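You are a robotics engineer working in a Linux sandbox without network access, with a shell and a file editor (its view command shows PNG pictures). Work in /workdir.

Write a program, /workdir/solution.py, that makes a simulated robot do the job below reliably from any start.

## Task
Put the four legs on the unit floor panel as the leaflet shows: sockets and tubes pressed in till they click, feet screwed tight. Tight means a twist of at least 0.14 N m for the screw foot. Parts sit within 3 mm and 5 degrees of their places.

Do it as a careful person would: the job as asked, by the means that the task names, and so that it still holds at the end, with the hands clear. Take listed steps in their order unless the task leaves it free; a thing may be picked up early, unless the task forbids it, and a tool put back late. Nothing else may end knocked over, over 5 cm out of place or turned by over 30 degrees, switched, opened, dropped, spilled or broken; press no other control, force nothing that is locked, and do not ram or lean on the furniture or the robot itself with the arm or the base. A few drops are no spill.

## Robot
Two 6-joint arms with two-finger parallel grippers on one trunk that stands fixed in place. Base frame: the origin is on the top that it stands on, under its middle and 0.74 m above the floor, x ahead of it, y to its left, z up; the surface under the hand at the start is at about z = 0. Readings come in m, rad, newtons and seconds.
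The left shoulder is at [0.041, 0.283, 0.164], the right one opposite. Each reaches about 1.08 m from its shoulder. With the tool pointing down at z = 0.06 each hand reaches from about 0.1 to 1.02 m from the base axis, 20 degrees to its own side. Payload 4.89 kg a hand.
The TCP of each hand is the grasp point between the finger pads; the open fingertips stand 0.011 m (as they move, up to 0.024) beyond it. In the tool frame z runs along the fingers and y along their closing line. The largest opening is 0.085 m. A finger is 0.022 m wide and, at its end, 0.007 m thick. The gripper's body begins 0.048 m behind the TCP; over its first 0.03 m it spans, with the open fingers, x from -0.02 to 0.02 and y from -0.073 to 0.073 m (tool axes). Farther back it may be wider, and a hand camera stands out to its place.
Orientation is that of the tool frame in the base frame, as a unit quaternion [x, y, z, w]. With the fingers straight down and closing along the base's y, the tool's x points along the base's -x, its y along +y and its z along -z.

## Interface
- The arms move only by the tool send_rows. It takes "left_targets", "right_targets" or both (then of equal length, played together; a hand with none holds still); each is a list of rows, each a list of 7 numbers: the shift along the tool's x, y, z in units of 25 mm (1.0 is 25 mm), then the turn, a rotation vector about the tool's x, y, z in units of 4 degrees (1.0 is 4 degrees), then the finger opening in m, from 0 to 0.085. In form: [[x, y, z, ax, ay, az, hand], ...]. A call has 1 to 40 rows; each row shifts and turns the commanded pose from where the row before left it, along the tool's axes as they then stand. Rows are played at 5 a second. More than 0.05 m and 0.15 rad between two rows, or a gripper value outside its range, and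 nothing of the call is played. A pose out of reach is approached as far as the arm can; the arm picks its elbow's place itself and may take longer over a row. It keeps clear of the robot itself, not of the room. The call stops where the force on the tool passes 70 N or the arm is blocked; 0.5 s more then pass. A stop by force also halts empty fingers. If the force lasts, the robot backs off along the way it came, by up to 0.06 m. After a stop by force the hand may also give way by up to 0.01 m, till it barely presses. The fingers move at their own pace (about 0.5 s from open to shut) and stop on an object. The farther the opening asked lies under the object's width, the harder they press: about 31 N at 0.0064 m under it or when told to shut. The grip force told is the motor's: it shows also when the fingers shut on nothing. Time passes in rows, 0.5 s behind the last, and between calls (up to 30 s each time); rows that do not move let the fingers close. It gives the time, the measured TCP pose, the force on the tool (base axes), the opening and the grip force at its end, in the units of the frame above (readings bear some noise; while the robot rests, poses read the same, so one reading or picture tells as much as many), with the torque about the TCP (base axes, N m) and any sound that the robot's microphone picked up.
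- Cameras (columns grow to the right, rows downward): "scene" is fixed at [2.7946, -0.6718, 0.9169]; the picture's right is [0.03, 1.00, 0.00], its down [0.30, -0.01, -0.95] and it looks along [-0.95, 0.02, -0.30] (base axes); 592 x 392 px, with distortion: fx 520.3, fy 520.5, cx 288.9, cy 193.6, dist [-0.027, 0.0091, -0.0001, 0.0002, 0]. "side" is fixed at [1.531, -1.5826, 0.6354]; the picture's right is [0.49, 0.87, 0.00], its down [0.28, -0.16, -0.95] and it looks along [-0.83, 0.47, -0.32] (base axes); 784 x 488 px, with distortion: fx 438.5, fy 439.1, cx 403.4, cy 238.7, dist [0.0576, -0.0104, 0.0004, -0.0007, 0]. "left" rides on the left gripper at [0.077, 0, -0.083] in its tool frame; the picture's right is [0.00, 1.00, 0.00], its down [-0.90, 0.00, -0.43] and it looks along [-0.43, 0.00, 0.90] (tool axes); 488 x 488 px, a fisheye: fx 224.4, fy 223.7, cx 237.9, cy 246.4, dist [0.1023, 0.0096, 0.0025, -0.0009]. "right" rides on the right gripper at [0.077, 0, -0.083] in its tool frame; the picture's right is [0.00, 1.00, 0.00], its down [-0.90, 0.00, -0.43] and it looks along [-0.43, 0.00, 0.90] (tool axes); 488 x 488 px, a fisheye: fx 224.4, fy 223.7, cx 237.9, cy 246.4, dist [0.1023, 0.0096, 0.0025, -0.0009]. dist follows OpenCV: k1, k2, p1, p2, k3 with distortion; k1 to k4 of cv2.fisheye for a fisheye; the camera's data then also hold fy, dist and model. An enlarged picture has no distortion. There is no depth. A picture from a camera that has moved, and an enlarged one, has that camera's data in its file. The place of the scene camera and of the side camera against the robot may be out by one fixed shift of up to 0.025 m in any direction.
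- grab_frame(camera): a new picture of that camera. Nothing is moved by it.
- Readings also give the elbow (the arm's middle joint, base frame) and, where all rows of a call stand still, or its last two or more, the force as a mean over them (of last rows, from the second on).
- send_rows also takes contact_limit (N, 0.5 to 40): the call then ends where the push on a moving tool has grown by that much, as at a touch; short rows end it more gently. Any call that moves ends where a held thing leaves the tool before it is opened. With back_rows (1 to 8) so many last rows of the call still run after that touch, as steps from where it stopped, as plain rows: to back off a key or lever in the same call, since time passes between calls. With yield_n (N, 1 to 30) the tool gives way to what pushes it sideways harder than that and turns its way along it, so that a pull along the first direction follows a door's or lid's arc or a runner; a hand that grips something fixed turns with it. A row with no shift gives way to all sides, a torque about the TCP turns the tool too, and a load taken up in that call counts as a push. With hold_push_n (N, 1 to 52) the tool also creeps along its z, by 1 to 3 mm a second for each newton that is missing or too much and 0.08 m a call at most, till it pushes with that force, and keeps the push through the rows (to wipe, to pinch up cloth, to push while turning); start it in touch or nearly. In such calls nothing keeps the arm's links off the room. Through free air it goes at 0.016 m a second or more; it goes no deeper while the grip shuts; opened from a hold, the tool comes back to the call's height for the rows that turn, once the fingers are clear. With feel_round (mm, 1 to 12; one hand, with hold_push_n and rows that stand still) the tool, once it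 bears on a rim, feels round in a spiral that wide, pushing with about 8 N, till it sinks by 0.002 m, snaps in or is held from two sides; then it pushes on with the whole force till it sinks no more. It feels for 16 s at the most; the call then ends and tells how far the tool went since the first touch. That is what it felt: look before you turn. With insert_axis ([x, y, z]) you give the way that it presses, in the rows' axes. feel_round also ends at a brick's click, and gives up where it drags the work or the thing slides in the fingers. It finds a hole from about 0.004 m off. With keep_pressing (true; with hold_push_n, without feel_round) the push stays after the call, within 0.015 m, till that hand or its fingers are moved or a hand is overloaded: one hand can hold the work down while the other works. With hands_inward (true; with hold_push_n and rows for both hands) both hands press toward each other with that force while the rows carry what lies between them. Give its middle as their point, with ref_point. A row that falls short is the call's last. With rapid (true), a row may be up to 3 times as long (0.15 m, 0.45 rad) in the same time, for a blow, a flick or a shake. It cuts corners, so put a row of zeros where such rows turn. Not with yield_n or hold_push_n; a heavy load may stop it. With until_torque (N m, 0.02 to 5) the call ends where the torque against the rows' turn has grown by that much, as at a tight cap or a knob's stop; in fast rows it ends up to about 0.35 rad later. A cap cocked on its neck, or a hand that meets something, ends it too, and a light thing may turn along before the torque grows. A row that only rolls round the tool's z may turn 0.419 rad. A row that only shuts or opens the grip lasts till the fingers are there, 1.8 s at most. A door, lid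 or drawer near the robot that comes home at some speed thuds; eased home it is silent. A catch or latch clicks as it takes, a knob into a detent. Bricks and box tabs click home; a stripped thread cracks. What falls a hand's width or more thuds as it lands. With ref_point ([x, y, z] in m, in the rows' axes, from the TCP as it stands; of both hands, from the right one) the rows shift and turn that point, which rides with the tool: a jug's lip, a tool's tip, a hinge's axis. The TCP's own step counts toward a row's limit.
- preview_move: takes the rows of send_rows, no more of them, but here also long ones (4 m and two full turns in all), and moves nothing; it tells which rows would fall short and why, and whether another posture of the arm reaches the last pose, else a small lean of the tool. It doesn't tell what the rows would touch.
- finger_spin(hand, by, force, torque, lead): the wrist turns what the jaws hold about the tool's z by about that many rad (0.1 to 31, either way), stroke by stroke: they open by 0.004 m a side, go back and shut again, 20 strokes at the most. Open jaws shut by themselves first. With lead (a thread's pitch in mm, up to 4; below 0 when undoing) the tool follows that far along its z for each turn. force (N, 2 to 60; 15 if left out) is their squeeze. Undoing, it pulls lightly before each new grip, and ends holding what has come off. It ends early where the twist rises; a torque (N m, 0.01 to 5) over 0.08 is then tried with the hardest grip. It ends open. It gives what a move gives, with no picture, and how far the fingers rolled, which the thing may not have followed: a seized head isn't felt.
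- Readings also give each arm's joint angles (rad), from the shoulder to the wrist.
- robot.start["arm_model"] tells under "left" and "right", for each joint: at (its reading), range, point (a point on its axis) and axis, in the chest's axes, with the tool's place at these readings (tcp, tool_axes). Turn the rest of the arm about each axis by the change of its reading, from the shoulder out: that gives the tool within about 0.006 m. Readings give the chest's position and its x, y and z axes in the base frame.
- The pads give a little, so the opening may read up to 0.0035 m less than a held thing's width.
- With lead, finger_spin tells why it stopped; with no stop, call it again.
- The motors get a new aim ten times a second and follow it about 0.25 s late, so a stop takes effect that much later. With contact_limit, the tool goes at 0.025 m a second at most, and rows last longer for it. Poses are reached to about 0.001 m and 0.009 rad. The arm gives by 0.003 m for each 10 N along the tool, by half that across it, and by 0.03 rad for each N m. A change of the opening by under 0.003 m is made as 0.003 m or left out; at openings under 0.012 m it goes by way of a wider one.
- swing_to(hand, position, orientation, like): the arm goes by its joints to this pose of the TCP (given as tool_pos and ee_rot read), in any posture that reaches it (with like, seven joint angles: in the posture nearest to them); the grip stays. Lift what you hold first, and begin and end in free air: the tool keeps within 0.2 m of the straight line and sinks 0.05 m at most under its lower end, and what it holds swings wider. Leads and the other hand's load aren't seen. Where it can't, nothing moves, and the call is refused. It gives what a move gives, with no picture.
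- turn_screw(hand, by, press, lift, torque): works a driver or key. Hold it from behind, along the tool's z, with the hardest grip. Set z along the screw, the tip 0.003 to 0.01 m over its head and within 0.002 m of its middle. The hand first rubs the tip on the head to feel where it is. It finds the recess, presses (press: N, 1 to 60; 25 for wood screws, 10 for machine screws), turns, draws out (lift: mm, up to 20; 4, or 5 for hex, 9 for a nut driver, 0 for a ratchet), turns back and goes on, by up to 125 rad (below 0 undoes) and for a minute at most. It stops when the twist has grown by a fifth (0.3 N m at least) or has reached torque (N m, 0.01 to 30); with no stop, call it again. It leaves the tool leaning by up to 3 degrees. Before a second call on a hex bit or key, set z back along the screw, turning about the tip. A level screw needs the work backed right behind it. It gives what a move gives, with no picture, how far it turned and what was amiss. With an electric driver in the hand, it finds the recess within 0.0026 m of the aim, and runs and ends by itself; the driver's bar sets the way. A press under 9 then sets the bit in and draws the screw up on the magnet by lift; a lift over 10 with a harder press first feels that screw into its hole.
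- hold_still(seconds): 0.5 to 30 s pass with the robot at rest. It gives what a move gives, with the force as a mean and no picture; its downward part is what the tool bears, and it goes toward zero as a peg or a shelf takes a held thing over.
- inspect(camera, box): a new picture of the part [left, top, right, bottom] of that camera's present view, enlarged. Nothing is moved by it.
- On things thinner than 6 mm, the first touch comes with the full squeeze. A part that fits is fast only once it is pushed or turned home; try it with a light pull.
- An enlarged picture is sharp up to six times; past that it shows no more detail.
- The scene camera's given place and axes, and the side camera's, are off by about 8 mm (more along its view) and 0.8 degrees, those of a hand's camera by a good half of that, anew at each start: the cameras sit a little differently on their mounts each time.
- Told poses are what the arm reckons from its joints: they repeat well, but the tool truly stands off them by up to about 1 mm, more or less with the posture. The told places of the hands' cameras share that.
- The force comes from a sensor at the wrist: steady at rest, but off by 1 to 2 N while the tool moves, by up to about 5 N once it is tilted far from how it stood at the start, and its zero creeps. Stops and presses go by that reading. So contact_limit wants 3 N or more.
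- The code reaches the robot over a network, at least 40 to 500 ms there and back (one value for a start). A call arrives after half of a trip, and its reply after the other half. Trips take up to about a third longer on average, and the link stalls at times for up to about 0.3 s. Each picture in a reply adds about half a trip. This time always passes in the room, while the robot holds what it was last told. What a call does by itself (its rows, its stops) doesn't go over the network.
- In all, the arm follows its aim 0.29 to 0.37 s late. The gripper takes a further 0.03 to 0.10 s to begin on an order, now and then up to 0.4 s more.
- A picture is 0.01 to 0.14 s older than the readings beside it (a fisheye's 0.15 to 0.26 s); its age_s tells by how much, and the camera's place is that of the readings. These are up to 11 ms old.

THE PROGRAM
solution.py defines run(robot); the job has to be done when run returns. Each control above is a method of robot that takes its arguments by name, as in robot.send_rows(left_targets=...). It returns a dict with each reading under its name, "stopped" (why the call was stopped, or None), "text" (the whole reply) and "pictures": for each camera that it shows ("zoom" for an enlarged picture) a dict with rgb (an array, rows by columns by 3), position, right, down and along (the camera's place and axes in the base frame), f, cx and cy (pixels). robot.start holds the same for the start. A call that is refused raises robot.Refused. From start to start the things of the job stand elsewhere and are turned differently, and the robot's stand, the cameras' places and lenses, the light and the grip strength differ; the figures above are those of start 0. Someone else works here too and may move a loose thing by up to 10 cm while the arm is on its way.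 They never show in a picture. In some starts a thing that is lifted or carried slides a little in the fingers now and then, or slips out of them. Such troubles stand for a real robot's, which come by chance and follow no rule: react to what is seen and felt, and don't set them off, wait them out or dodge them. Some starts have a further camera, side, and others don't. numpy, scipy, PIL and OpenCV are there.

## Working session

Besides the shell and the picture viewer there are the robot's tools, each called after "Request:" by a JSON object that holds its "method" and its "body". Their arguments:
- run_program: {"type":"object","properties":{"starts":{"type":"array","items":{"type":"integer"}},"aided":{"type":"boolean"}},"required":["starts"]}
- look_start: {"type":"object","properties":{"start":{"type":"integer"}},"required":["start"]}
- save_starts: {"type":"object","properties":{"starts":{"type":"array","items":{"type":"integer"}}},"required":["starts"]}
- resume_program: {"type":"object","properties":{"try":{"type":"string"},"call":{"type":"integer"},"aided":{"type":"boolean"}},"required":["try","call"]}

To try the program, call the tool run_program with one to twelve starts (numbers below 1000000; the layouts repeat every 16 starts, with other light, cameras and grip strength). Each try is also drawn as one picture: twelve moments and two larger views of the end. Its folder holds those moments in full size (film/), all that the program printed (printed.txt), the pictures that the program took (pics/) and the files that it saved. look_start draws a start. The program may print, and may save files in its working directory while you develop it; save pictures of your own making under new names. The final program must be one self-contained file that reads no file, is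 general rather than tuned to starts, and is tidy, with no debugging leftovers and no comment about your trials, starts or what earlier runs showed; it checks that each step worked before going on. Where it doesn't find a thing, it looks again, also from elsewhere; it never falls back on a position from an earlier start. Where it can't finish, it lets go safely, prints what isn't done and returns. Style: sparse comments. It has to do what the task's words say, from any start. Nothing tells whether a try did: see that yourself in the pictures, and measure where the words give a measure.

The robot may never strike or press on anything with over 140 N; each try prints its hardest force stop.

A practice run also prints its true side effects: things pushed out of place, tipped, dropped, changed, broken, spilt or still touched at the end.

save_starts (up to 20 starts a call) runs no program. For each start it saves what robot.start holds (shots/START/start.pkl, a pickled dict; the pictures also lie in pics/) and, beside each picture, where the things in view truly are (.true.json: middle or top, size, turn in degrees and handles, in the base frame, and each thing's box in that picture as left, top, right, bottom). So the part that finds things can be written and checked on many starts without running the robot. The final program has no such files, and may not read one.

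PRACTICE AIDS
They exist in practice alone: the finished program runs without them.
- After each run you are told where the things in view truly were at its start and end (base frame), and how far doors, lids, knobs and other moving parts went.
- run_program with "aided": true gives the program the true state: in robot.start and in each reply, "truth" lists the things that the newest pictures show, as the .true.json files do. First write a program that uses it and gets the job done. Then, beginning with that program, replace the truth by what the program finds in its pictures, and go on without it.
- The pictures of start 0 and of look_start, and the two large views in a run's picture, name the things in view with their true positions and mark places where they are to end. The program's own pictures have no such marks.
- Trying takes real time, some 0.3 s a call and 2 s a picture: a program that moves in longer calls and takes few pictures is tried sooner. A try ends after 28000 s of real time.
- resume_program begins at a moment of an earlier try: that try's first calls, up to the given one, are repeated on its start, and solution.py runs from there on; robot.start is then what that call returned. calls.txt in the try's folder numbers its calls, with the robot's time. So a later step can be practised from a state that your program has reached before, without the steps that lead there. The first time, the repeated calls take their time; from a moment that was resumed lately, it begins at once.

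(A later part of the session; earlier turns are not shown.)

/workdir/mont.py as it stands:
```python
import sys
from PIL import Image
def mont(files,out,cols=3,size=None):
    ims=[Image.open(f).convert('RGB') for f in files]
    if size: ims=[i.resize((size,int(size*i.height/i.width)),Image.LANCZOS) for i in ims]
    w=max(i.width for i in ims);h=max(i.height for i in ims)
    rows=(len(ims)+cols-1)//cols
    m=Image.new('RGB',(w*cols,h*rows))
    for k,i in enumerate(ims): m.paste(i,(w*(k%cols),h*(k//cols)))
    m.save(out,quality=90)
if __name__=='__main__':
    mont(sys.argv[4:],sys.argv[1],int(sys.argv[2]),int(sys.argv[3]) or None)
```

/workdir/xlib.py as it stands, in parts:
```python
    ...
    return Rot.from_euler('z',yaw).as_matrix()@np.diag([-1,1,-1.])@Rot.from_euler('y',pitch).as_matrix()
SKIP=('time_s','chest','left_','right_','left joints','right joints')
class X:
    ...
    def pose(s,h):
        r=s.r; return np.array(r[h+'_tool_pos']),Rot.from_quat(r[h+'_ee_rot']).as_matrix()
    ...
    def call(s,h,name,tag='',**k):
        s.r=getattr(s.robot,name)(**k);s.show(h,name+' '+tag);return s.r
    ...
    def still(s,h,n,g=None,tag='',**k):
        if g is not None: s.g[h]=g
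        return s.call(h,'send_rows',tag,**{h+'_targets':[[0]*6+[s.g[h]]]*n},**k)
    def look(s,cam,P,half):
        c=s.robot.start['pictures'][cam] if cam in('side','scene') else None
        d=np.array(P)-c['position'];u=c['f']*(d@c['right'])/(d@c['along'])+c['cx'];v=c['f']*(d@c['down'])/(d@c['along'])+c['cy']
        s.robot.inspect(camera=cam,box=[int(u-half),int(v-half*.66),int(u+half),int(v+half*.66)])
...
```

Request:
{"method": "run_program", "body": {"starts": [13], "aided": true}}

```text
start 13: the program ran to its end; ended at 115 s after 58 calls; force stops 0; side effects: uf foot2 is still touched; picture: runs/005_start13/film.png
truly, at the start (base frame, m): unit floor panel middle [0.513, 0.179, 0.009], turned 134.0 degrees; leg socket middle [0.728, -0.082, 0.032], turned 138.0 degrees; leg tube middle [0.856, 0.058, 0.059], turned 138.0 degrees; screw foot middle [0.305, 0.331, 0.037], turned 134.0 degrees; leg socket middle [0.654, -0.015, 0.032], turned 138.0 degrees; leg tube middle [0.441, 0.464, 0.059], turned 134.0 degrees; screw foot middle [0.236, 0.403, 0.037], turned 134.0 degrees; leg socket middle [0.79, -0.014, 0.032], turned 138.0 degrees; leg tube middle [0.782, 0.126, 0.059], turned 138.0 degrees; screw foot middle [0.371, 0.395, 0.037], turned 134.0 degrees; leg socket middle [0.716, 0.053, 0.032], turned 138.0 degrees; leg tube middle [0.372, 0.535, 0.059], turned 134.0 degrees; screw foot middle [0.301, 0.467, 0.037], turned 134.0 degrees; unit floor leaflet middle [0.302, -0.075, 0.133], turned 140.0 degrees
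truly, at the end (base frame, m): unit floor panel middle [0.513, 0.179, 0.009], turned 134.0 degrees; leg socket middle [0.728, -0.082, 0.032], turned 138.0 degrees; leg tube middle [0.856, 0.058, 0.059], turned 138.0 degrees; screw foot middle [0.305, 0.33, 0.037], turned 134.0 degrees; leg socket middle [0.654, -0.015, 0.032], turned 138.0 degrees; leg tube middle [0.643, 0.179, 0.074], turned 134.0 degrees; screw foot middle [0.236, 0.402, 0.037], turned 134.0 degrees; leg socket middle [0.79, -0.014, 0.032], turned 138.0 degrees; leg tube middle [0.782, 0.126, 0.059], turned 138.0 degrees; screw foot middle [0.643, 0.179, 0.128], turned 134.0 degrees; leg socket middle [0.643, 0.179, 0.027], turned 138.0 degrees; leg tube middle [0.372, 0.535, 0.059], turned 134.0 degrees; screw foot middle [0.302, 0.466, 0.037], turned 134.0 degrees; unit floor parts board middle [0.758, 0.025, 0.013], turned 138.0 degrees; unit floor parts board middle [0.342, 0.436, 0.023], turned 134.0 degrees; unit floor leaflet middle [0.302, -0.075, 0.133], turned 140.0 degrees
 T=[0.05, 0.04, 0.0] w=0.0752 g=0.0 q7=0.422 stop=None ['head pan, tilt: [0.199, 0.764]']
send_rows [0.371 0.395 0.09 ] t=95.3 p=[0.3708, 0.3953, 0.0905] z=[-0.0011 -0.0026] F=[0.2, 0.0, 0.2] T=[-0.01, 0.02, 0.01] w=0.0752 g=0.0 q7=0.422 stop=None ['head pan, tilt: [0.199, 0.764]']
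send_rows [0.371 0.395 0.058] t=97.9 p=[0.3711, 0.3956, 0.059] z=[-0.0083  0.0096] F=[0.1, -1.0, 3.0] T=[0.1, 0.13, 0.03] w=0.0752 g=0.6 q7=0.424 stop=None ['head pan, tilt: [0.199, 0.764]']
send_rows  t=99.7 p=[0.3728, 0.3951, 0.0654] z=[0.0018 0.0008] F=[0.3, -1.3, 22.4] T=[0.01, 0.05, 0.01] w=0.054 g=44.9 q7=0.417 stop=None ['head pan, tilt: [0.199, 0.764]']
send_rows [0.371 0.395 0.2  ] t=102.3 p=[0.3697, 0.3948, 0.1924] z=[-0.0071  0.0014] F=[0.2, -0.3, -0.7] T=[0.03, 0.01, 0.0] w=0.054 g=44.5 q7=0.426 stop=None ['head pan, tilt: [0.199, 0.764]']
send_rows [0.6439 0.1803 0.2   ] t=106.7 p=[0.6444, 0.1804, 0.1996] z=[-0.0018 -0.0008] F=[-0.5, 0.0, -0.8] T=[-0.01, -0.08, 0.0] w=0.054 g=43.6 q7=0.963 stop=None ['head pan, tilt: [0.199, 0.764]']
send_rows [0.6439 0.1803 0.18  ] t=108.8 p=[0.6433, 0.1805, 0.1807] z=[ 0.0045 -0.0003] F=[-0.3, -0.2, -0.3] T=[0.02, -0.04, 0.01] w=0.054 g=44.0 q7=0.956 stop=None ['head pan, tilt: [0.199, 0.764]']
send_rows [0.6439 0.1803 0.13  ] t=112.4 p=[0.6439, 0.1806, 0.157] z=[0.0037 0.0015] F=[0.4, 0.1, 0.9] T=[0.0, 0.05, -0.01] w=0.054 g=44.3 q7=0.963 stop=stopped in row 13 (left hand): the force on the tool changed by as much as was asked; the commanded pose now lies on the row's line, as far along as the tool got ['head pan, tilt: [0.199, 0.764]', "stopped in row 13 (left hand): the force on the tool changed by as much as was asked; the commanded pose now lies on the row's line, as far along as the tool got"]
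send_rows  t=113.8 p=[0.6439, 0.1806, 0.157] z=[0.0037 0.0015] F=[0.2, -0.2, 0.6] T=[0.03, 0.03, -0.01] w=0.054 g=43.9 q7=0.963 stop=None ['head pan, tilt: [0.199, 0.764]']
[{'name': 'screw foot', 'centre': [0.305, 0.33, 0.037], 'size': [0.054, 0.054, 0.048], 'yaw': 134.0, 'tilt': 0, 'foot_top_z': [0.013, 0.061]}, {'name': 'screw foot', 'centre': [0.236, 0.402, 0.037], 'size': [0.054, 0.054, 0.048], 'yaw': 134.0, 'tilt': 0, 'foot_top_z': [0.013, 0.061]}, {'name': 'screw foot', 'centre': [0.643, 0.179, 0.128], 'size': [0.054, 0.054, 0.048], 'yaw': 134.0, 'tilt': 0, 'foot_top_z': [0.104, 0.152]}, {'name': 'screw foot', 'centre': [0.302, 0.466, 0.037], 'size': [0.054, 0.054, 0.048], 'yaw': 134.0, 'tilt': 0, 'foot_top_z': [0.013, 0.061]}]
```

```bash
cd /workdir; sed -i "s/SKIP=('time_s',/SKIP=('head pan','stopped','time_s',/" xlib.py; cut -c1-420 runs/005_start13/printed.txt | sed -e "s/'head pan, tilt: \[0.199, 0.764\]',* *//" -e 's/send_rows//' -e 's/stop=None//' -e 's/the force on the tool changed by as much as was asked.*/CONTACT/' | head -48 | cut -c1-330; python3 mont.py v/m.jpg 4 488 runs/005_start13/pics/*zoom.png
```

```text
[array([0.64385653, 0.18025196, 0.        ]), array([0.50718197, 0.04826687, 0.        ]), array([0.38214347, 0.17774804, 0.        ]), array([0.51881803, 0.30973313, 0.        ])]
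 [0.5 0.4 0.3] t=4.1 p=[0.4994, 0.3995, 0.3006] z=[-0.0029 -0.0034] F=[-0.6, 0.0, 0.1] T=[0.0, -0.08, 0.0] w=0.0852 g=0.1 q7=0.517  []
 [0.716 0.053 0.2  ] t=8.3 p=[0.7178, 0.0537, 0.2001] z=[0.0022 0.0052] F=[-0.5, 0.0, 0.0] T=[0.0, -0.07, 0.0] w=0.0852 g=0.1 q7=1.121  []
 [0.716 0.053 0.09 ] t=10.4 p=[0.7167, 0.0527, 0.09] z=[ 0.0015 -0.0037] F=[0.0, -0.1, 0.4] T=[0.02, -0.01, 0.01] w=0.0604 g=0.1 q7=1.119  []
  t=12.0 p=[0.7167, 0.0528, 0.0901] z=[ 0.0015 -0.0037] F=[-0.3, -0.2, 0.4] T=[0.03, -0.05, 0.01] w=0.0604 g=0.0 q7=1.119  []
 [0.716 0.053 0.09 ] t=13.4 p=[0.7154, 0.0537, 0.0903] z=[ 0.0015 -0.0037] F=[0.1, -0.3, 0.0] T=[0.04, 0.01, 0.0] w=0.0604 g=0.0 q7=1.11  []
 [0.716 0.053 0.047] t=16.4 p=[0.7166, 0.0522, 0.0465] z=[-0.0023  0.0055] F=[0.0, -0.1, 0.7] T=[0.01, -0.01, 0.0] w=0.0604 g=0.0 q7=1.122  []
  t=18.3 p=[0.7168, 0.0526, 0.0496] z=[0.0037 0.0015] F=[0.7, 1.1, 4.8] T=[-0.01, -0.09, 0.04] w=0.042 g=44.6 q7=1.122  []
 [0.716 0.053 0.1  ] t=21.3 p=[0.7162, 0.0524, 0.0966] z=[-0.0071  0.0014] F=[-0.6, -0.2, -0.5] T=[0.02, -0.09, -0.01] w=0.042 g=44.4 q7=1.112  []
 [0.6439 0.1803 0.1   ] t=24.7 p=[0.643, 0.1811, 0.1] z=[-0.0015  0.0037] F=[-0.2, -0.6, -0.2] T=[0.07, -0.04, 0.0] w=0.042 g=45.0 q7=0.965  []
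 [0.6439 0.1803 0.065 ] t=26.4 p=[0.6444, 0.1791, 0.0655] z=[ 0.0078 -0.0032] F=[0.0, -0.1, 0.4] T=[0.02, 0.0, 0.01] w=0.042 g=44.5 q7=0.965  []
 [0.6439 0.1803 0.03  ] t=29.5 p=[0.6434, 0.1797, 0.0546] z=[ 0.006 -0.004] F=[-0.5, -0.5, 0.6] T=[0.01, 0.03, 0.0] w=0.042 g=44.6 q7=0.963 stop=stopped in row 8 (left hand): CONTACT
  t=30.9 p=[0.6434, 0.1797, 0.0546] z=[ 0.0086 -0.0051] F=[-0.5, -0.7, 0.3] T=[0.04, -0.01, 0.0] w=0.042 g=44.4 q7=0.963  []
 8 t=32.9 p=[0.6434, 0.1797, 0.0546] z=[ 0.0078 -0.0032] F=[-2.6, 0.1, 7.2] T=[0.06, 0.07, 0.01] w=0.042 g=44.7 q7=0.965  []
 15 t=34.9 p=[0.6434, 0.1797, 0.0545] z=[ 0.0052 -0.0022] F=[-7.6, 1.2, 14.6] T=[0.02, 0.28, 0.02] w=0.042 g=44.3 q7=0.963  []
 22 t=37.0 p=[0.6432, 0.1794, 0.0447] z=[0.0018 0.0008] F=[-9.6, 0.4, 18.9] T=[0.07, 0.15, 0.02] w=0.042 g=44.6 q7=0.965  ['heard: snap']
 30 t=39.1 p=[0.6432, 0.1794, 0.0447] z=[0.0029 0.0034] F=[-12.8, 1.6, 28.2] T=[0.06, 0.25, 0.01] w=0.042 g=44.3 q7=0.965  []
 38 t=41.2 p=[0.6432, 0.1794, 0.0446] z=[0.0029 0.0034] F=[-15.7, 2.4, 37.6] T=[0.04, 0.3, 0.02] w=0.042 g=44.9 q7=0.965  []
 pull[0.6432 0.1794 0.0526] t=42.5 p=[0.6432, 0.1794, 0.0447] z=[0.0037 0.0015] F=[-0.4, -0.8, 1.3] T=[0.04, 0.03, -0.01] w=0.042 g=43.9 q7=0.965 stop=stopped in row 2 (left hand): CONTACT
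  t=44.4 p=[0.644, 0.1799, 0.0447] z=[0.0037 0.0015] F=[0.0, -0.2, 0.1] T=[0.01, -0.01, 0.01] w=0.0608 g=0.0 q7=0.965  []
 [0.6439 0.1803 0.2   ] t=46.8 p=[0.644, 0.1809, 0.2001] z=[-0.0018 -0.0008] F=[0.3, -0.3, -0.2] T=[0.04, 0.03, -0.01] w=0.0608 g=0.1 q7=0.962  []
[{'name': 'leg socket', 'centre': [0.728, -0.082, 0.032], 'size': [0.058, 0.058, 0.042], 'yaw': 138.0, 'tilt': 0, 'foot_top_z': [0.011, 0.053]}, {'name': 'leg socket', 'centre': [0.654, -0.015, 0.032], 'size': [0.058, 0.058, 0.042], 'yaw': 138.0, 'tilt': 0, 'foot_top_z': [0.011, 0.053]}, {'name': 'leg socket', 'centre': [0.79, -
 [0.441 0.464 0.2  ] t=51.0 p=[0.4418, 0.4633, 0.1991] z=[-0.0018 -0.0008] F=[0.1, -0.3, 0.2] T=[0.04, 0.0, 0.0] w=0.0608 g=0.1 q7=0.318  []
 [0.441 0.464 0.13 ] t=52.8 p=[0.4404, 0.463, 0.1298] z=[-0.0026  0.0011] F=[0.0, -0.2, 0.6] T=[0.01, 0.0, 0.01] w=0.0608 g=0.1 q7=0.318  []
 [0.441 0.464 0.09 ] t=55.7 p=[0.4414, 0.4648, 0.0906] z=[ 0.0045 -0.0003] F=[0.3, 0.1, 0.8] T=[-0.02, 0.04, 0.01] w=0.0608 g=0.0 q7=0.314  []
  t=57.5 p=[0.4414, 0.4648, 0.0909] z=[0.0063 0.0004] F=[0.0, 0.0, 0.5] T=[-0.01, -0.01, 0.0] w=0.032 g=44.4 q7=0.314  []
 [0.441 0.464 0.2  ] t=59.9 p=[0.4412, 0.4643, 0.1996] z=[0.0018 0.0008] F=[0.0, 0.0, -0.7] T=[-0.01, 0.0, 0.01] w=0.032 g=44.2 q7=0.316  []
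 [0.6439 0.1803 0.2   ] t=64.3 p=[0.6433, 0.1794, 0.2002] z=[-0.0003 -0.0045] F=[0.0, 0.0, -0.3] T=[-0.01, -0.01, 0.0] w=0.032 g=44.7 q7=0.963  []
 [0.6439 0.1803 0.14  ] t=66.1 p=[0.6438, 0.1811, 0.1395] z=[-0.0029 -0.0034] F=[-0.3, -0.1, 0.0] T=[0.01, -0.05, 0.0] w=0.032 g=44.5 q7=0.953  []
 [0.6439 0.1803 0.09  ] t=71.3 p=[0.6444, 0.1809, 0.1074] z=[-0.0029 -0.0034] F=[0.4, -0.1, 1.1] T=[0.0, -0.01, 0.01] w=0.032 g=45.0 q7=0.953 stop=stopped in row 19 (left hand): CONTACT
  t=72.8 p=[0.6444, 0.1809, 0.1075] z=[-0.0029 -0.0034] F=[0.4, -0.3, 0.9] T=[0.04, 0.0, 0.01] w=0.032 g=44.6 q7=0.953  []
 8 t=74.8 p=[0.6443, 0.1807, 0.1073] z=[ 0.0008 -0.0018] F=[0.8, -0.1, 6.5] T=[0.09, -0.02, 0.01] w=0.032 g=44.7 q7=0.962  []
 15 t=76.9 p=[0.6446, 0.1805, 0.1071] z=[ 0.0008 -0.0018] F=[-0.8, 0.4, 13.4] T=[0.08, 0.03, 0.0] w=0.032 g=44.5 q7=0.962  []
 22 t=78.9 p=[0.6444, 0.1804, 0.1062] z=[-0.0018 -0.0008] F=[-6.3, 1.3, 22.8] T=[0.06, 0.12, 0.01] w=0.032 g=44.6 q7=0.963  ['heard: snap']
 30 t=80.9 p=[0.6444, 0.1806, 0.1055] z=[-0.0018 -0.0008] F=[-7.9, 1.9, 29.0] T=[0.05, 0.23, 0.02] w=0.032 g=44.3 q7=0.962  []
 38 t=83.0 p=[0.6449, 0.1811, 0.0957] z=[ 0.0008 -0.0018] F=[-4.5, 2.2, 28.6] T=[0.13, 0.19, 0.02] w=0.032 g=44.9 q7=0.962  []
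 pull[0.6449 0.1811 0.1037] t=84.4 p=[0.6448, 0.1812, 0.0957] z=[ 0.0034 -0.0029] F=[0.5, -0.2, 1.3] T=[-0.03, -0.05, 0.02] w=0.032 g=44.8 q7=0.962 stop=stopped in row 2 (left hand): CONTACT
  t=86.4 p=[0.644, 0.1802, 0.0954] z=[ 0.0008 -0.0018] F=[0.4, -0.3, 0.4] T=[0.03, 0.05, 0.0] w=0.0748 g=0.1 q7=0.963  []
 [0.6439 0.1803 0.22  ] t=88.8 p=[0.6441, 0.1799, 0.2198] z=[-0.0015  0.0037] F=[0.2, -0.1, -0.4] T=[0.0, 0.02, -0.02] w=0.0752 g=0.1 q7=0.958  []
[{'name': 'leg tube', 'centre': [0.856, 0.058, 0.059], 'size': [0.032, 0.03, 0.1], 'yaw': 138.0, 'tilt': 0, 'foot_top_z': [0.009, 0.109]}, {'name': 'leg tube', 'centre': [0.643, 0.179, 0.074], 'size': [0.032, 0.03, 0.1], 'yaw': 134.0, 'tilt': 0, 'foot_top_z': [0.024, 0.124]}, {'name': 'leg tube', 'centre': [0.782, 0.126, 0.059],
 [0.371 0.395 0.22 ] t=93.1 p=[0.3701, 0.3946, 0.22] z=[ 0.0045 -0.0003] F=[0.5, -0.4, 0.0] T=[0.05, 0.04, 0.0] w=0.0752 g=0.0 q7=0.422  []
 [0.371 0.395 0.09 ] t=95.3 p=[0.3708, 0.3953, 0.0905] z=[-0.0011 -0.0026] F=[0.2, 0.0, 0.2] T=[-0.01, 0.02, 0.01] w=0.0752 g=0.0 q7=0.422  []
 [0.371 0.395 0.058] t=97.9 p=[0.3711, 0.3956, 0.059] z=[-0.0083  0.0096] F=[0.1, -1.0, 3.0] T=[0.1, 0.13, 0.03] w=0.0752 g=0.6 q7=0.424  []
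  t=99.7 p=[0.3728, 0.3951, 0.0654] z=[0.0018 0.0008] F=[0.3, -1.3, 22.4] T=[0.01, 0.05, 0.01] w=0.054 g=44.9 q7=0.417  []
 [0.371 0.395 0.2  ] t=102.3 p=[0.3697, 0.3948, 0.1924] z=[-0.0071  0.0014] F=[0.2, -0.3, -0.7] T=[0.03, 0.01, 0.0] w=0.054 g=44.5 q7=0.426  []
 [0.6439 0.1803 0.2   ] t=106.7 p=[0.6444, 0.1804, 0.1996] z=[-0.0018 -0.0008] F=[-0.5, 0.0, -0.8] T=[-0.01, -0.08, 0.0] w=0.054 g=43.6 q7=0.963  []
 [0.6439 0.1803 0.18  ] t=108.8 p=[0.6433, 0.1805, 0.1807] z=[ 0.0045 -0.0003] F=[-0.3, -0.2, -0.3] T=[0.02, -0.04, 0.01] w=0.054 g=44.0 q7=0.956  []
 [0.6439 0.1803 0.13  ] t=112.4 p=[0.6439, 0.1806, 0.157] z=[0.0037 0.0015] F=[0.4, 0.1, 0.9] T=[0.0, 0.05, -0.01] w=0.054 g=44.3 q7=0.963 stop=stopped in row 13 (left hand): CONTACT
```

View /workdir/v/m.jpg

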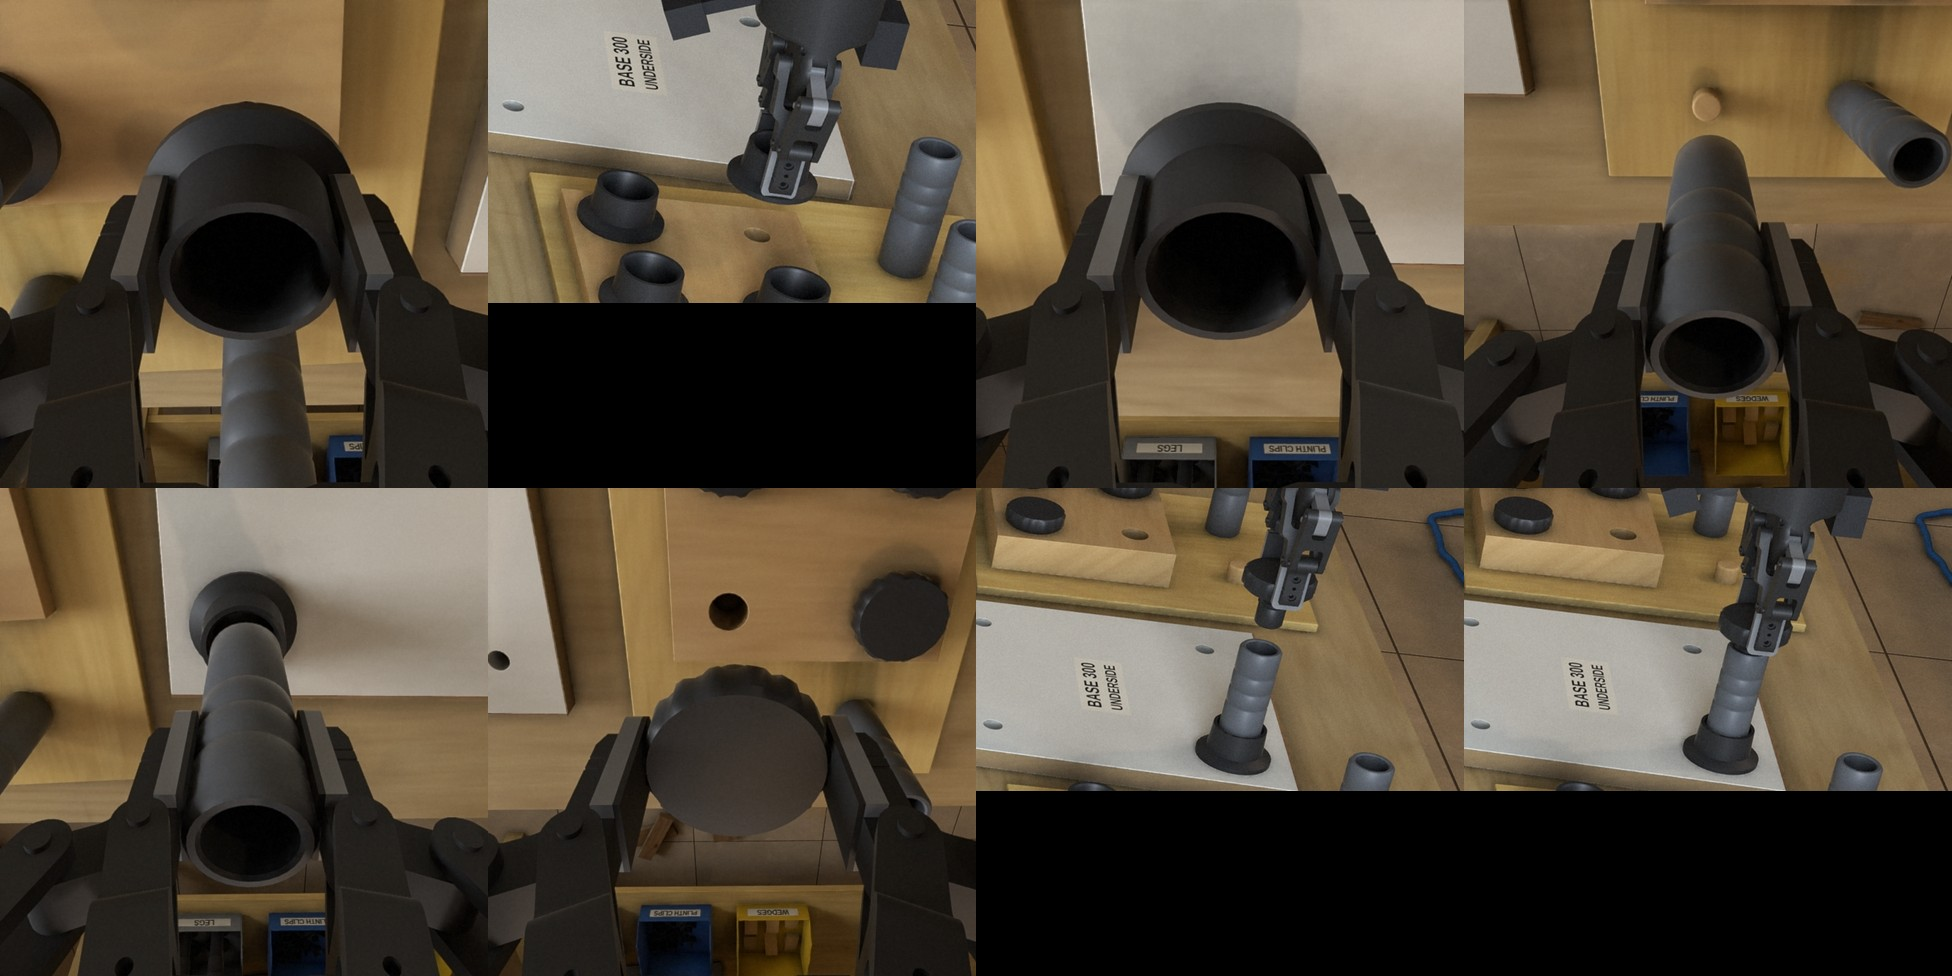

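```bash
cd /workdir; cat > e2.py <<'EOF'
def run(robot):
    x=X(robot);r=robot.start;Z=np.array([0,0,1.]);h='left';x.g[h]=0
    def tr():
        r=robot.inspect(camera=h,box=[140,200,340,400])
        print([(t['name'],t['centre'],t['yaw'],t['tilt']) for t in r['truth'] if np.hypot(t['centre'][0]-.643,t['centre'][1]-.179)<.02 or 'panel' in t['name']])
    tr()
    x.still(h,4,hold_push_n=4)
    p,R=x.pose(h)
    for i in range(2):
        x.call(h,'send_rows','turn',left_targets=[[0,0,0,0,0,4,0]]*6,hold_push_n=4,until_torque=0.15)
        tr()
    for i in range(5):
        x.call(h,'finger_spin',hand=h,by=6.28,lead=3,torque=0.2)
        tr()
    x.look('side',np.array([.643,.179,.1]),40)
EOF
cat xlib.py e2.py > solution.py
```

```text
(no output)
```

Request:
{"method": "resume_program", "body": {"try": "runs/005_start13", "call": 56, "aided": true}}

```text
start 13: the program crashed; ended at 231 s after 16 calls; force stops 0; side effects: none; picture: runs/006_start13/film.png
truly, at the start (base frame, m): unit floor panel middle [0.513, 0.179, 0.009], turned 134.0 degrees; leg socket middle [0.728, -0.082, 0.032], turned 138.0 degrees; leg tube middle [0.856, 0.058, 0.059], turned 138.0 degrees; screw foot middle [0.305, 0.331, 0.037], turned 134.0 degrees; leg socket middle [0.654, -0.015, 0.032], turned 138.0 degrees; leg tube middle [0.441, 0.464, 0.059], turned 134.0 degrees; screw foot middle [0.236, 0.403, 0.037], turned 134.0 degrees; leg socket middle [0.79, -0.014, 0.032], turned 138.0 degrees; leg tube middle [0.782, 0.126, 0.059], turned 138.0 degrees; screw foot middle [0.371, 0.395, 0.037], turned 134.0 degrees; leg socket middle [0.716, 0.053, 0.032], turned 138.0 degrees; leg tube middle [0.372, 0.535, 0.059], turned 134.0 degrees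; screw foot middle [0.301, 0.467, 0.037], turned 134.0 degrees; unit floor leaflet middle [0.302, -0.075, 0.133], turned 140.0 degrees
truly, at the end (base frame, m): unit floor panel middle [0.515, 0.208, 0.009], turned 121.0 degrees; leg socket middle [0.728, -0.082, 0.032], turned 138.0 degrees; leg tube middle [0.856, 0.058, 0.059], turned 138.0 degrees; screw foot middle [0.305, 0.331, 0.037], turned 134.0 degrees; leg socket middle [0.654, -0.015, 0.032], turned 138.0 degrees; leg tube middle [0.643, 0.179, 0.074], turned 122.0 degrees; screw foot middle [0.235, 0.403, 0.037], turned 134.0 degrees; leg socket middle [0.79, -0.014, 0.032], turned 138.0 degrees; leg tube middle [0.782, 0.126, 0.059], turned 138.0 degrees; screw foot middle [0.643, 0.179, 0.116], turned 124.0 degrees; leg socket middle [0.643, 0.179, 0.027], turned 125.0 degrees; leg tube middle [0.372, 0.535, 0.059], turned 134.0 degrees; screw foot middle [0.301, 0.467, 0.037], turned 134.0 degrees; unit floor parts board middle [0.758, 0.025, 0.013], turned 138.0 degrees; unit floor parts board middle [0.342, 0.436, 0.023], turned 134.0 degrees; unit floor leaflet middle [0.302, -0.075, 0.133], turned 140.0 degrees
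] T=[0.05, -0.02, 0.0] w=0.0664 g=0.0 q7=-2.393 stop=None ['fingers rolled: 6.283', 'strokes: 3']
[('unit floor panel', [0.513, 0.18, 0.009], 134.0, 0), ('leg tube', [0.643, 0.18, 0.074], 134.0, 0), ('screw foot', [0.643, 0.18, 0.122], -58.0, 0), ('leg socket', [0.643, 0.18, 0.027], 138.0, 0)]
finger_spin  t=178.9 p=[0.6433, 0.1806, 0.1493] z=[0.0014 0.0025] F=[-0.3, 0.2, 0.1] T=[-0.04, -0.05, 0.0] w=0.0664 g=0.0 q7=-2.391 stop=None ['fingers rolled: 6.283', 'strokes: 3']
[('unit floor panel', [0.513, 0.18, 0.009], 134.0, 0), ('leg tube', [0.643, 0.18, 0.074], 134.0, 0), ('screw foot', [0.643, 0.18, 0.118], -58.0, 0), ('leg socket', [0.643, 0.18, 0.027], 138.0, 0)]
finger_spin  t=204.0 p=[0.6429, 0.1805, 0.1484] z=[-0.0018  0.0041] F=[0.1, 0.0, 0.1] T=[0.0, -0.01, 0.0] w=0.0668 g=0.0 q7=-1.225 stop=the twist at the wrist rose to the torque asked for ['fingers rolled: 2.443', 'strokes: 3']
[('unit floor panel', [0.515, 0.207, 0.009], 122.0, 0), ('leg tube', [0.642, 0.18, 0.074], 122.0, 0), ('screw foot', [0.642, 0.18, 0.116], 131.0, 0), ('leg socket', [0.642, 0.18, 0.027], 126.0, 0)]
finger_spin  t=217.2 p=[0.6431, 0.1806, 0.149] z=[-0.003   0.0026] F=[-0.2, -0.4, -0.1] T=[0.05, -0.04, 0.0] w=0.066 g=0.2 q7=-1.269 stop=the twist at the wrist rose to the torque asked for ['fingers rolled: 0.0', 'strokes: 2']
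[('unit floor panel', [0.515, 0.207, 0.009], 122.0, 0), ('leg tube', [0.643, 0.18, 0.074], 122.0, 0), ('screw foot', [0.643, 0.18, 0.116], 127.0, 0), ('leg socket', [0.643, 0.18, 0.027], 126.0, 0)]
finger_spin  t=229.7 p=[0.6429, 0.1804, 0.1499] z=[-0.0029  0.0027] F=[0.0, 0.0, 0.1] T=[0.0, 0.0, 0.0] w=0.066 g=0.1 q7=-1.307 stop=the twist at the wrist rose to the torque asked for ['fingers rolled: 0.0', 'strokes: 2']
[('unit floor panel', [0.515, 0.208, 0.009], 121.0, 0), ('leg tube', [0.643, 0.179, 0.074], 122.0, 0), ('screw foot', [0.643, 0.179, 0.116], 124.0, 0), ('leg socket', [0.643, 0.179, 0.027], 125.0, 0)]
Traceback (most recent call last):
  File "solution.py", line 55, in run
    x.look('side',np.array([.643,.179,.1]),40)
    ~~~~~~^^^^^^^^^^^^^^^^^^^^^^^^^^^^^^^^^^^^
  File "solution.py", line 34, in look
    c=s.robot.start['pictures'][cam] if cam in('side','scene') else None
      ~~~~~~~~~~~~~~~~~~~~~~~~~^^^^^
KeyError: 'side'
```

```bash
cd /workdir; head -11 runs/006_start13/printed.txt | cut -c1-330; tail -5 runs/006_start13/calls.txt
```

```text
[('unit floor panel', [0.513, 0.179, 0.009], 134.0, 0), ('leg tube', [0.643, 0.179, 0.074], 134.0, 0), ('screw foot', [0.643, 0.179, 0.128], 134.0, 0), ('leg socket', [0.643, 0.179, 0.027], 138.0, 0)]
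send_rows  t=116.3 p=[0.6441, 0.1809, 0.1571] z=[0.0037 0.0015] F=[-0.6, -0.1, 3.0] T=[0.03, 0.0, -0.01] w=0.054 g=44.2 q7=0.963 stop=None []
send_rows turn t=118.5 p=[0.6437, 0.1802, 0.1559] z=[ 0.0028 -0.0035] F=[0.0, -2.3, 3.0] T=[0.0, -0.03, 0.03] w=0.054 g=44.0 q7=-0.716 stop=None []
[('unit floor panel', [0.513, 0.18, 0.009], 134.0, 0), ('leg tube', [0.643, 0.18, 0.074], 134.0, 0), ('screw foot', [0.643, 0.18, 0.127], 38.0, 0), ('leg socket', [0.643, 0.18, 0.027], 138.0, 0)]
send_rows turn t=121.3 p=[0.6424, 0.1804, 0.1547] z=[-0.0025  0.0014] F=[-4.2, -0.1, 3.8] T=[0.0, -0.01, 0.03] w=0.054 g=44.5 q7=-2.393 stop=None []
[('unit floor panel', [0.513, 0.18, 0.009], 134.0, 0), ('leg tube', [0.643, 0.18, 0.074], 135.0, 0), ('screw foot', [0.643, 0.18, 0.126], -58.0, 0), ('leg socket', [0.643, 0.18, 0.027], 138.0, 0)]
finger_spin  t=149.7 p=[0.6429, 0.1806, 0.1524] z=[-0.0027 -0.005 ] F=[-0.1, -0.4, 0.0] T=[0.05, -0.02, 0.0] w=0.0664 g=0.0 q7=-2.393 stop=None ['fingers rolled: 6.283', 'strokes: 3']
[('unit floor panel', [0.513, 0.18, 0.009], 134.0, 0), ('leg tube', [0.643, 0.18, 0.074], 134.0, 0), ('screw foot', [0.643, 0.18, 0.122], -58.0, 0), ('leg socket', [0.643, 0.18, 0.027], 138.0, 0)]
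finger_spin  t=178.9 p=[0.6433, 0.1806, 0.1493] z=[0.0014 0.0025] F=[-0.3, 0.2, 0.1] T=[-0.04, -0.05, 0.0] w=0.0664 g=0.0 q7=-2.391 stop=None ['fingers rolled: 6.283', 'strokes: 3']
[('unit floor panel', [0.513, 0.18, 0.009], 134.0, 0), ('leg tube', [0.643, 0.18, 0.074], 134.0, 0), ('screw foot', [0.643, 0.18, 0.118], -58.0, 0), ('leg socket', [0.643, 0.18, 0.027], 138.0, 0)]
finger_spin  t=204.0 p=[0.6429, 0.1805, 0.1484] z=[-0.0018  0.0041] F=[0.1, 0.0, 0.1] T=[0.0, -0.01, 0.0] w=0.0668 g=0.0 q7=-1.225 stop=the twist at the wrist rose to the torque asked for ['fingers rolled: 2.443', 'strokes: 3']
68 204.5 s inspect
69 217.2 s finger_spin
70 217.6 s inspect
71 229.7 s finger_spin
72 230.1 s inspect
```

```bash
cd /workdir; cat > e2.py <<'EOF'
def run(robot):
    x=X(robot);r=robot.start;Z=np.array([0,0,1.]);h='left';x.g[h]=0
    def tr():
        r=robot.inspect(camera=h,box=[140,200,340,400])
        print([(t['name'],t['centre'],t['yaw'],t['tilt']) for t in r['truth'] if np.hypot(t['centre'][0]-.643,t['centre'][1]-.179)<.02 or 'panel' in t['name']])
    def roll(a,g,per=0.4,dz=0,**k):
        n=int(np.ceil(abs(a)/per))
        x.call(h,'send_rows','roll %.2f'%a,left_targets=[[0,0,dz/n/.025,0,0,np.degrees(a/n)/4,g]]*n,**k)
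    x.still(h,4,hold_push_n=4)
    roll(3.8,0,hold_push_n=4,until_torque=0.1)
    for i in range(2):
        x.still(h,2,g=0.066)
        roll(-5.7,0.066)
        x.still(h,2,g=0)
        roll(5.7,0,hold_push_n=4,until_torque=0.1)
        tr()
    x.still(h,2,g=0.066)
    roll(-5.7,0.066)
    x.still(h,2,g=0)
    roll(2.4,0,dz=0.0015,until_torque=0.1)
    tr()
    roll(1.5,0,per=0.04,until_torque=0.06)
    tr()
    for i in range(14):
        roll(0.035,0)
        x.call(h,'hold_still',seconds=0.5)
        if i%3==2: tr()
EOF
cat xlib.py e2.py > solution.py
```

```text
(no output)
```

Request:
{"method": "resume_program", "body": {"try": "runs/005_start13", "call": 56, "aided": true}}

```text
start 13: the program ran to its end; ended at 205 s after 51 calls; force stops 0; side effects: uf foot2 is still touched; picture: runs/007_start13/film.png
truly, at the start (base frame, m): unit floor panel middle [0.513, 0.179, 0.009], turned 134.0 degrees; leg socket middle [0.728, -0.082, 0.032], turned 138.0 degrees; leg tube middle [0.856, 0.058, 0.059], turned 138.0 degrees; screw foot middle [0.305, 0.331, 0.037], turned 134.0 degrees; leg socket middle [0.654, -0.015, 0.032], turned 138.0 degrees; leg tube middle [0.441, 0.464, 0.059], turned 134.0 degrees; screw foot middle [0.236, 0.403, 0.037], turned 134.0 degrees; leg socket middle [0.79, -0.014, 0.032], turned 138.0 degrees; leg tube middle [0.782, 0.126, 0.059], turned 138.0 degrees; screw foot middle [0.371, 0.395, 0.037], turned 134.0 degrees; leg socket middle [0.716, 0.053, 0.032], turned 138.0 degrees; leg tube middle [0.372, 0.535, 0.059], turned 134.0 degrees; screw foot middle [0.301, 0.467, 0.037], turned 134.0 degrees; unit floor leaflet middle [0.302, -0.075, 0.133], turned 140.0 degrees
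truly, at the end (base frame, m): unit floor panel middle [0.513, 0.183, 0.009], turned 132.0 degrees; leg socket middle [0.728, -0.082, 0.032], turned 138.0 degrees; leg tube middle [0.856, 0.058, 0.059], turned 138.0 degrees; screw foot middle [0.305, 0.33, 0.037], turned 134.0 degrees; leg socket middle [0.654, -0.015, 0.032], turned 138.0 degrees; leg tube middle [0.643, 0.18, 0.074], turned 133.0 degrees; screw foot middle [0.236, 0.402, 0.037], turned 134.0 degrees; leg socket middle [0.79, -0.014, 0.032], turned 138.0 degrees; leg tube middle [0.782, 0.126, 0.059], turned 138.0 degrees; screw foot middle [0.643, 0.18, 0.116], turned 133.0 degrees; leg socket middle [0.643, 0.18, 0.027], turned 136.0 degrees; leg tube middle [0.372, 0.535, 0.059], turned 134.0 degrees; screw foot middle [0.302, 0.466, 0.037], turned 134.0 degrees; unit floor parts board middle [0.758, 0.025, 0.013], turned 138.0 degrees; unit floor parts board middle [0.342, 0.436, 0.023], turned 134.0 degrees; unit floor leaflet middle [0.302, -0.075, 0.133], turned 140.0 degrees
d_rows roll 0.04 t=186.3 p=[0.6437, 0.1807, 0.1426] z=[ 0.0029 -0.0034] F=[-0.3, -0.1, 0.2] T=[-0.01, -0.05, 0.2] w=0.0532 g=44.6 q7=-0.611 stop=None []
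hold_still  t=187.7 p=[0.6437, 0.1807, 0.1426] z=[ 0.0029 -0.0034] F=[-0.2, -0.3, 0.1] T=[0.02, -0.04, 0.2] w=0.0532 g=44.2 q7=-0.613 stop=None []
send_rows roll 0.04 t=189.0 p=[0.6437, 0.1807, 0.1426] z=[ 0.0029 -0.0034] F=[0.1, -0.2, 0.1] T=[0.01, 0.01, 0.23] w=0.0532 g=44.5 q7=-0.642 stop=None []
hold_still  t=190.3 p=[0.6437, 0.1807, 0.1426] z=[ 0.0029 -0.0034] F=[0.2, -0.2, 0.1] T=[0.02, 0.02, 0.22] w=0.0532 g=44.6 q7=-0.644 stop=None []
[('unit floor panel', [0.513, 0.18, 0.009], 134.0, 0), ('leg tube', [0.644, 0.18, 0.074], 134.0, 0), ('screw foot', [0.644, 0.18, 0.116], 143.0, 0), ('leg socket', [0.644, 0.18, 0.027], 138.0, 0)]
send_rows roll 0.04 t=192.3 p=[0.6437, 0.1807, 0.1426] z=[ 0.0028 -0.0035] F=[0.3, -0.2, 0.3] T=[0.0, 0.05, 0.23] w=0.0532 g=44.8 q7=-0.684 stop=None []
hold_still  t=193.8 p=[0.6437, 0.1807, 0.1426] z=[ 0.0028 -0.0035] F=[0.7, -0.4, 0.2] T=[0.04, 0.09, 0.2] w=0.0532 g=44.0 q7=-0.684 stop=None []
send_rows roll 0.04 t=195.0 p=[0.6437, 0.1807, 0.1425] z=[ 0.0028 -0.0035] F=[0.2, -0.4, 0.1] T=[0.03, 0.02, 0.24] w=0.0532 g=44.3 q7=-0.716 stop=None []
hold_still  t=196.4 p=[0.6437, 0.1807, 0.1425] z=[ 0.0028 -0.0035] F=[0.2, -0.4, 0.2] T=[0.04, 0.03, 0.25] w=0.0532 g=44.3 q7=-0.716 stop=None []
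send_rows roll 0.04 t=197.7 p=[0.6437, 0.1807, 0.1425] z=[ 0.0027 -0.0036] F=[0.2, -0.5, 0.3] T=[0.05, 0.01, 0.25] w=0.0532 g=44.5 q7=-0.752 stop=None []
hold_still  t=199.1 p=[0.6437, 0.1807, 0.1425] z=[ 0.0027 -0.0036] F=[0.2, -0.6, -0.3] T=[0.06, 0.02, 0.2] w=0.0532 g=44.3 q7=-0.754 stop=None []
[('unit floor panel', [0.513, 0.18, 0.009], 134.0, 0), ('leg tube', [0.644, 0.18, 0.074], 134.0, 0), ('screw foot', [0.644, 0.18, 0.116], 137.0, 0), ('leg socket', [0.644, 0.18, 0.027], 138.0, 0)]
send_rows roll 0.04 t=201.0 p=[0.6437, 0.1807, 0.1425] z=[ 0.0008 -0.0027] F=[-0.3, -0.3, 0.0] T=[0.01, -0.04, 0.25] w=0.0532 g=44.8 q7=-0.787 stop=None []
hold_still  t=202.3 p=[0.6437, 0.1807, 0.1425] z=[ 0.0008 -0.0027] F=[-0.1, -0.5, -0.2] T=[0.04, -0.04, 0.25] w=0.0532 g=44.6 q7=-0.787 stop=None []
send_rows roll 0.04 t=203.6 p=[0.6435, 0.1803, 0.1425] z=[ 0.0008 -0.0027] F=[-0.9, -2.1, 0.3] T=[0.05, 0.03, 0.61] w=0.0532 g=43.9 q7=-0.812 stop=None []
hold_still  t=205.0 p=[0.6435, 0.1804, 0.1425] z=[ 0.0008 -0.0027] F=[-1.4, -2.5, 0.3] T=[0.05, -0.02, 0.58] w=0.0532 g=44.4 q7=-0.815 stop=None []
```

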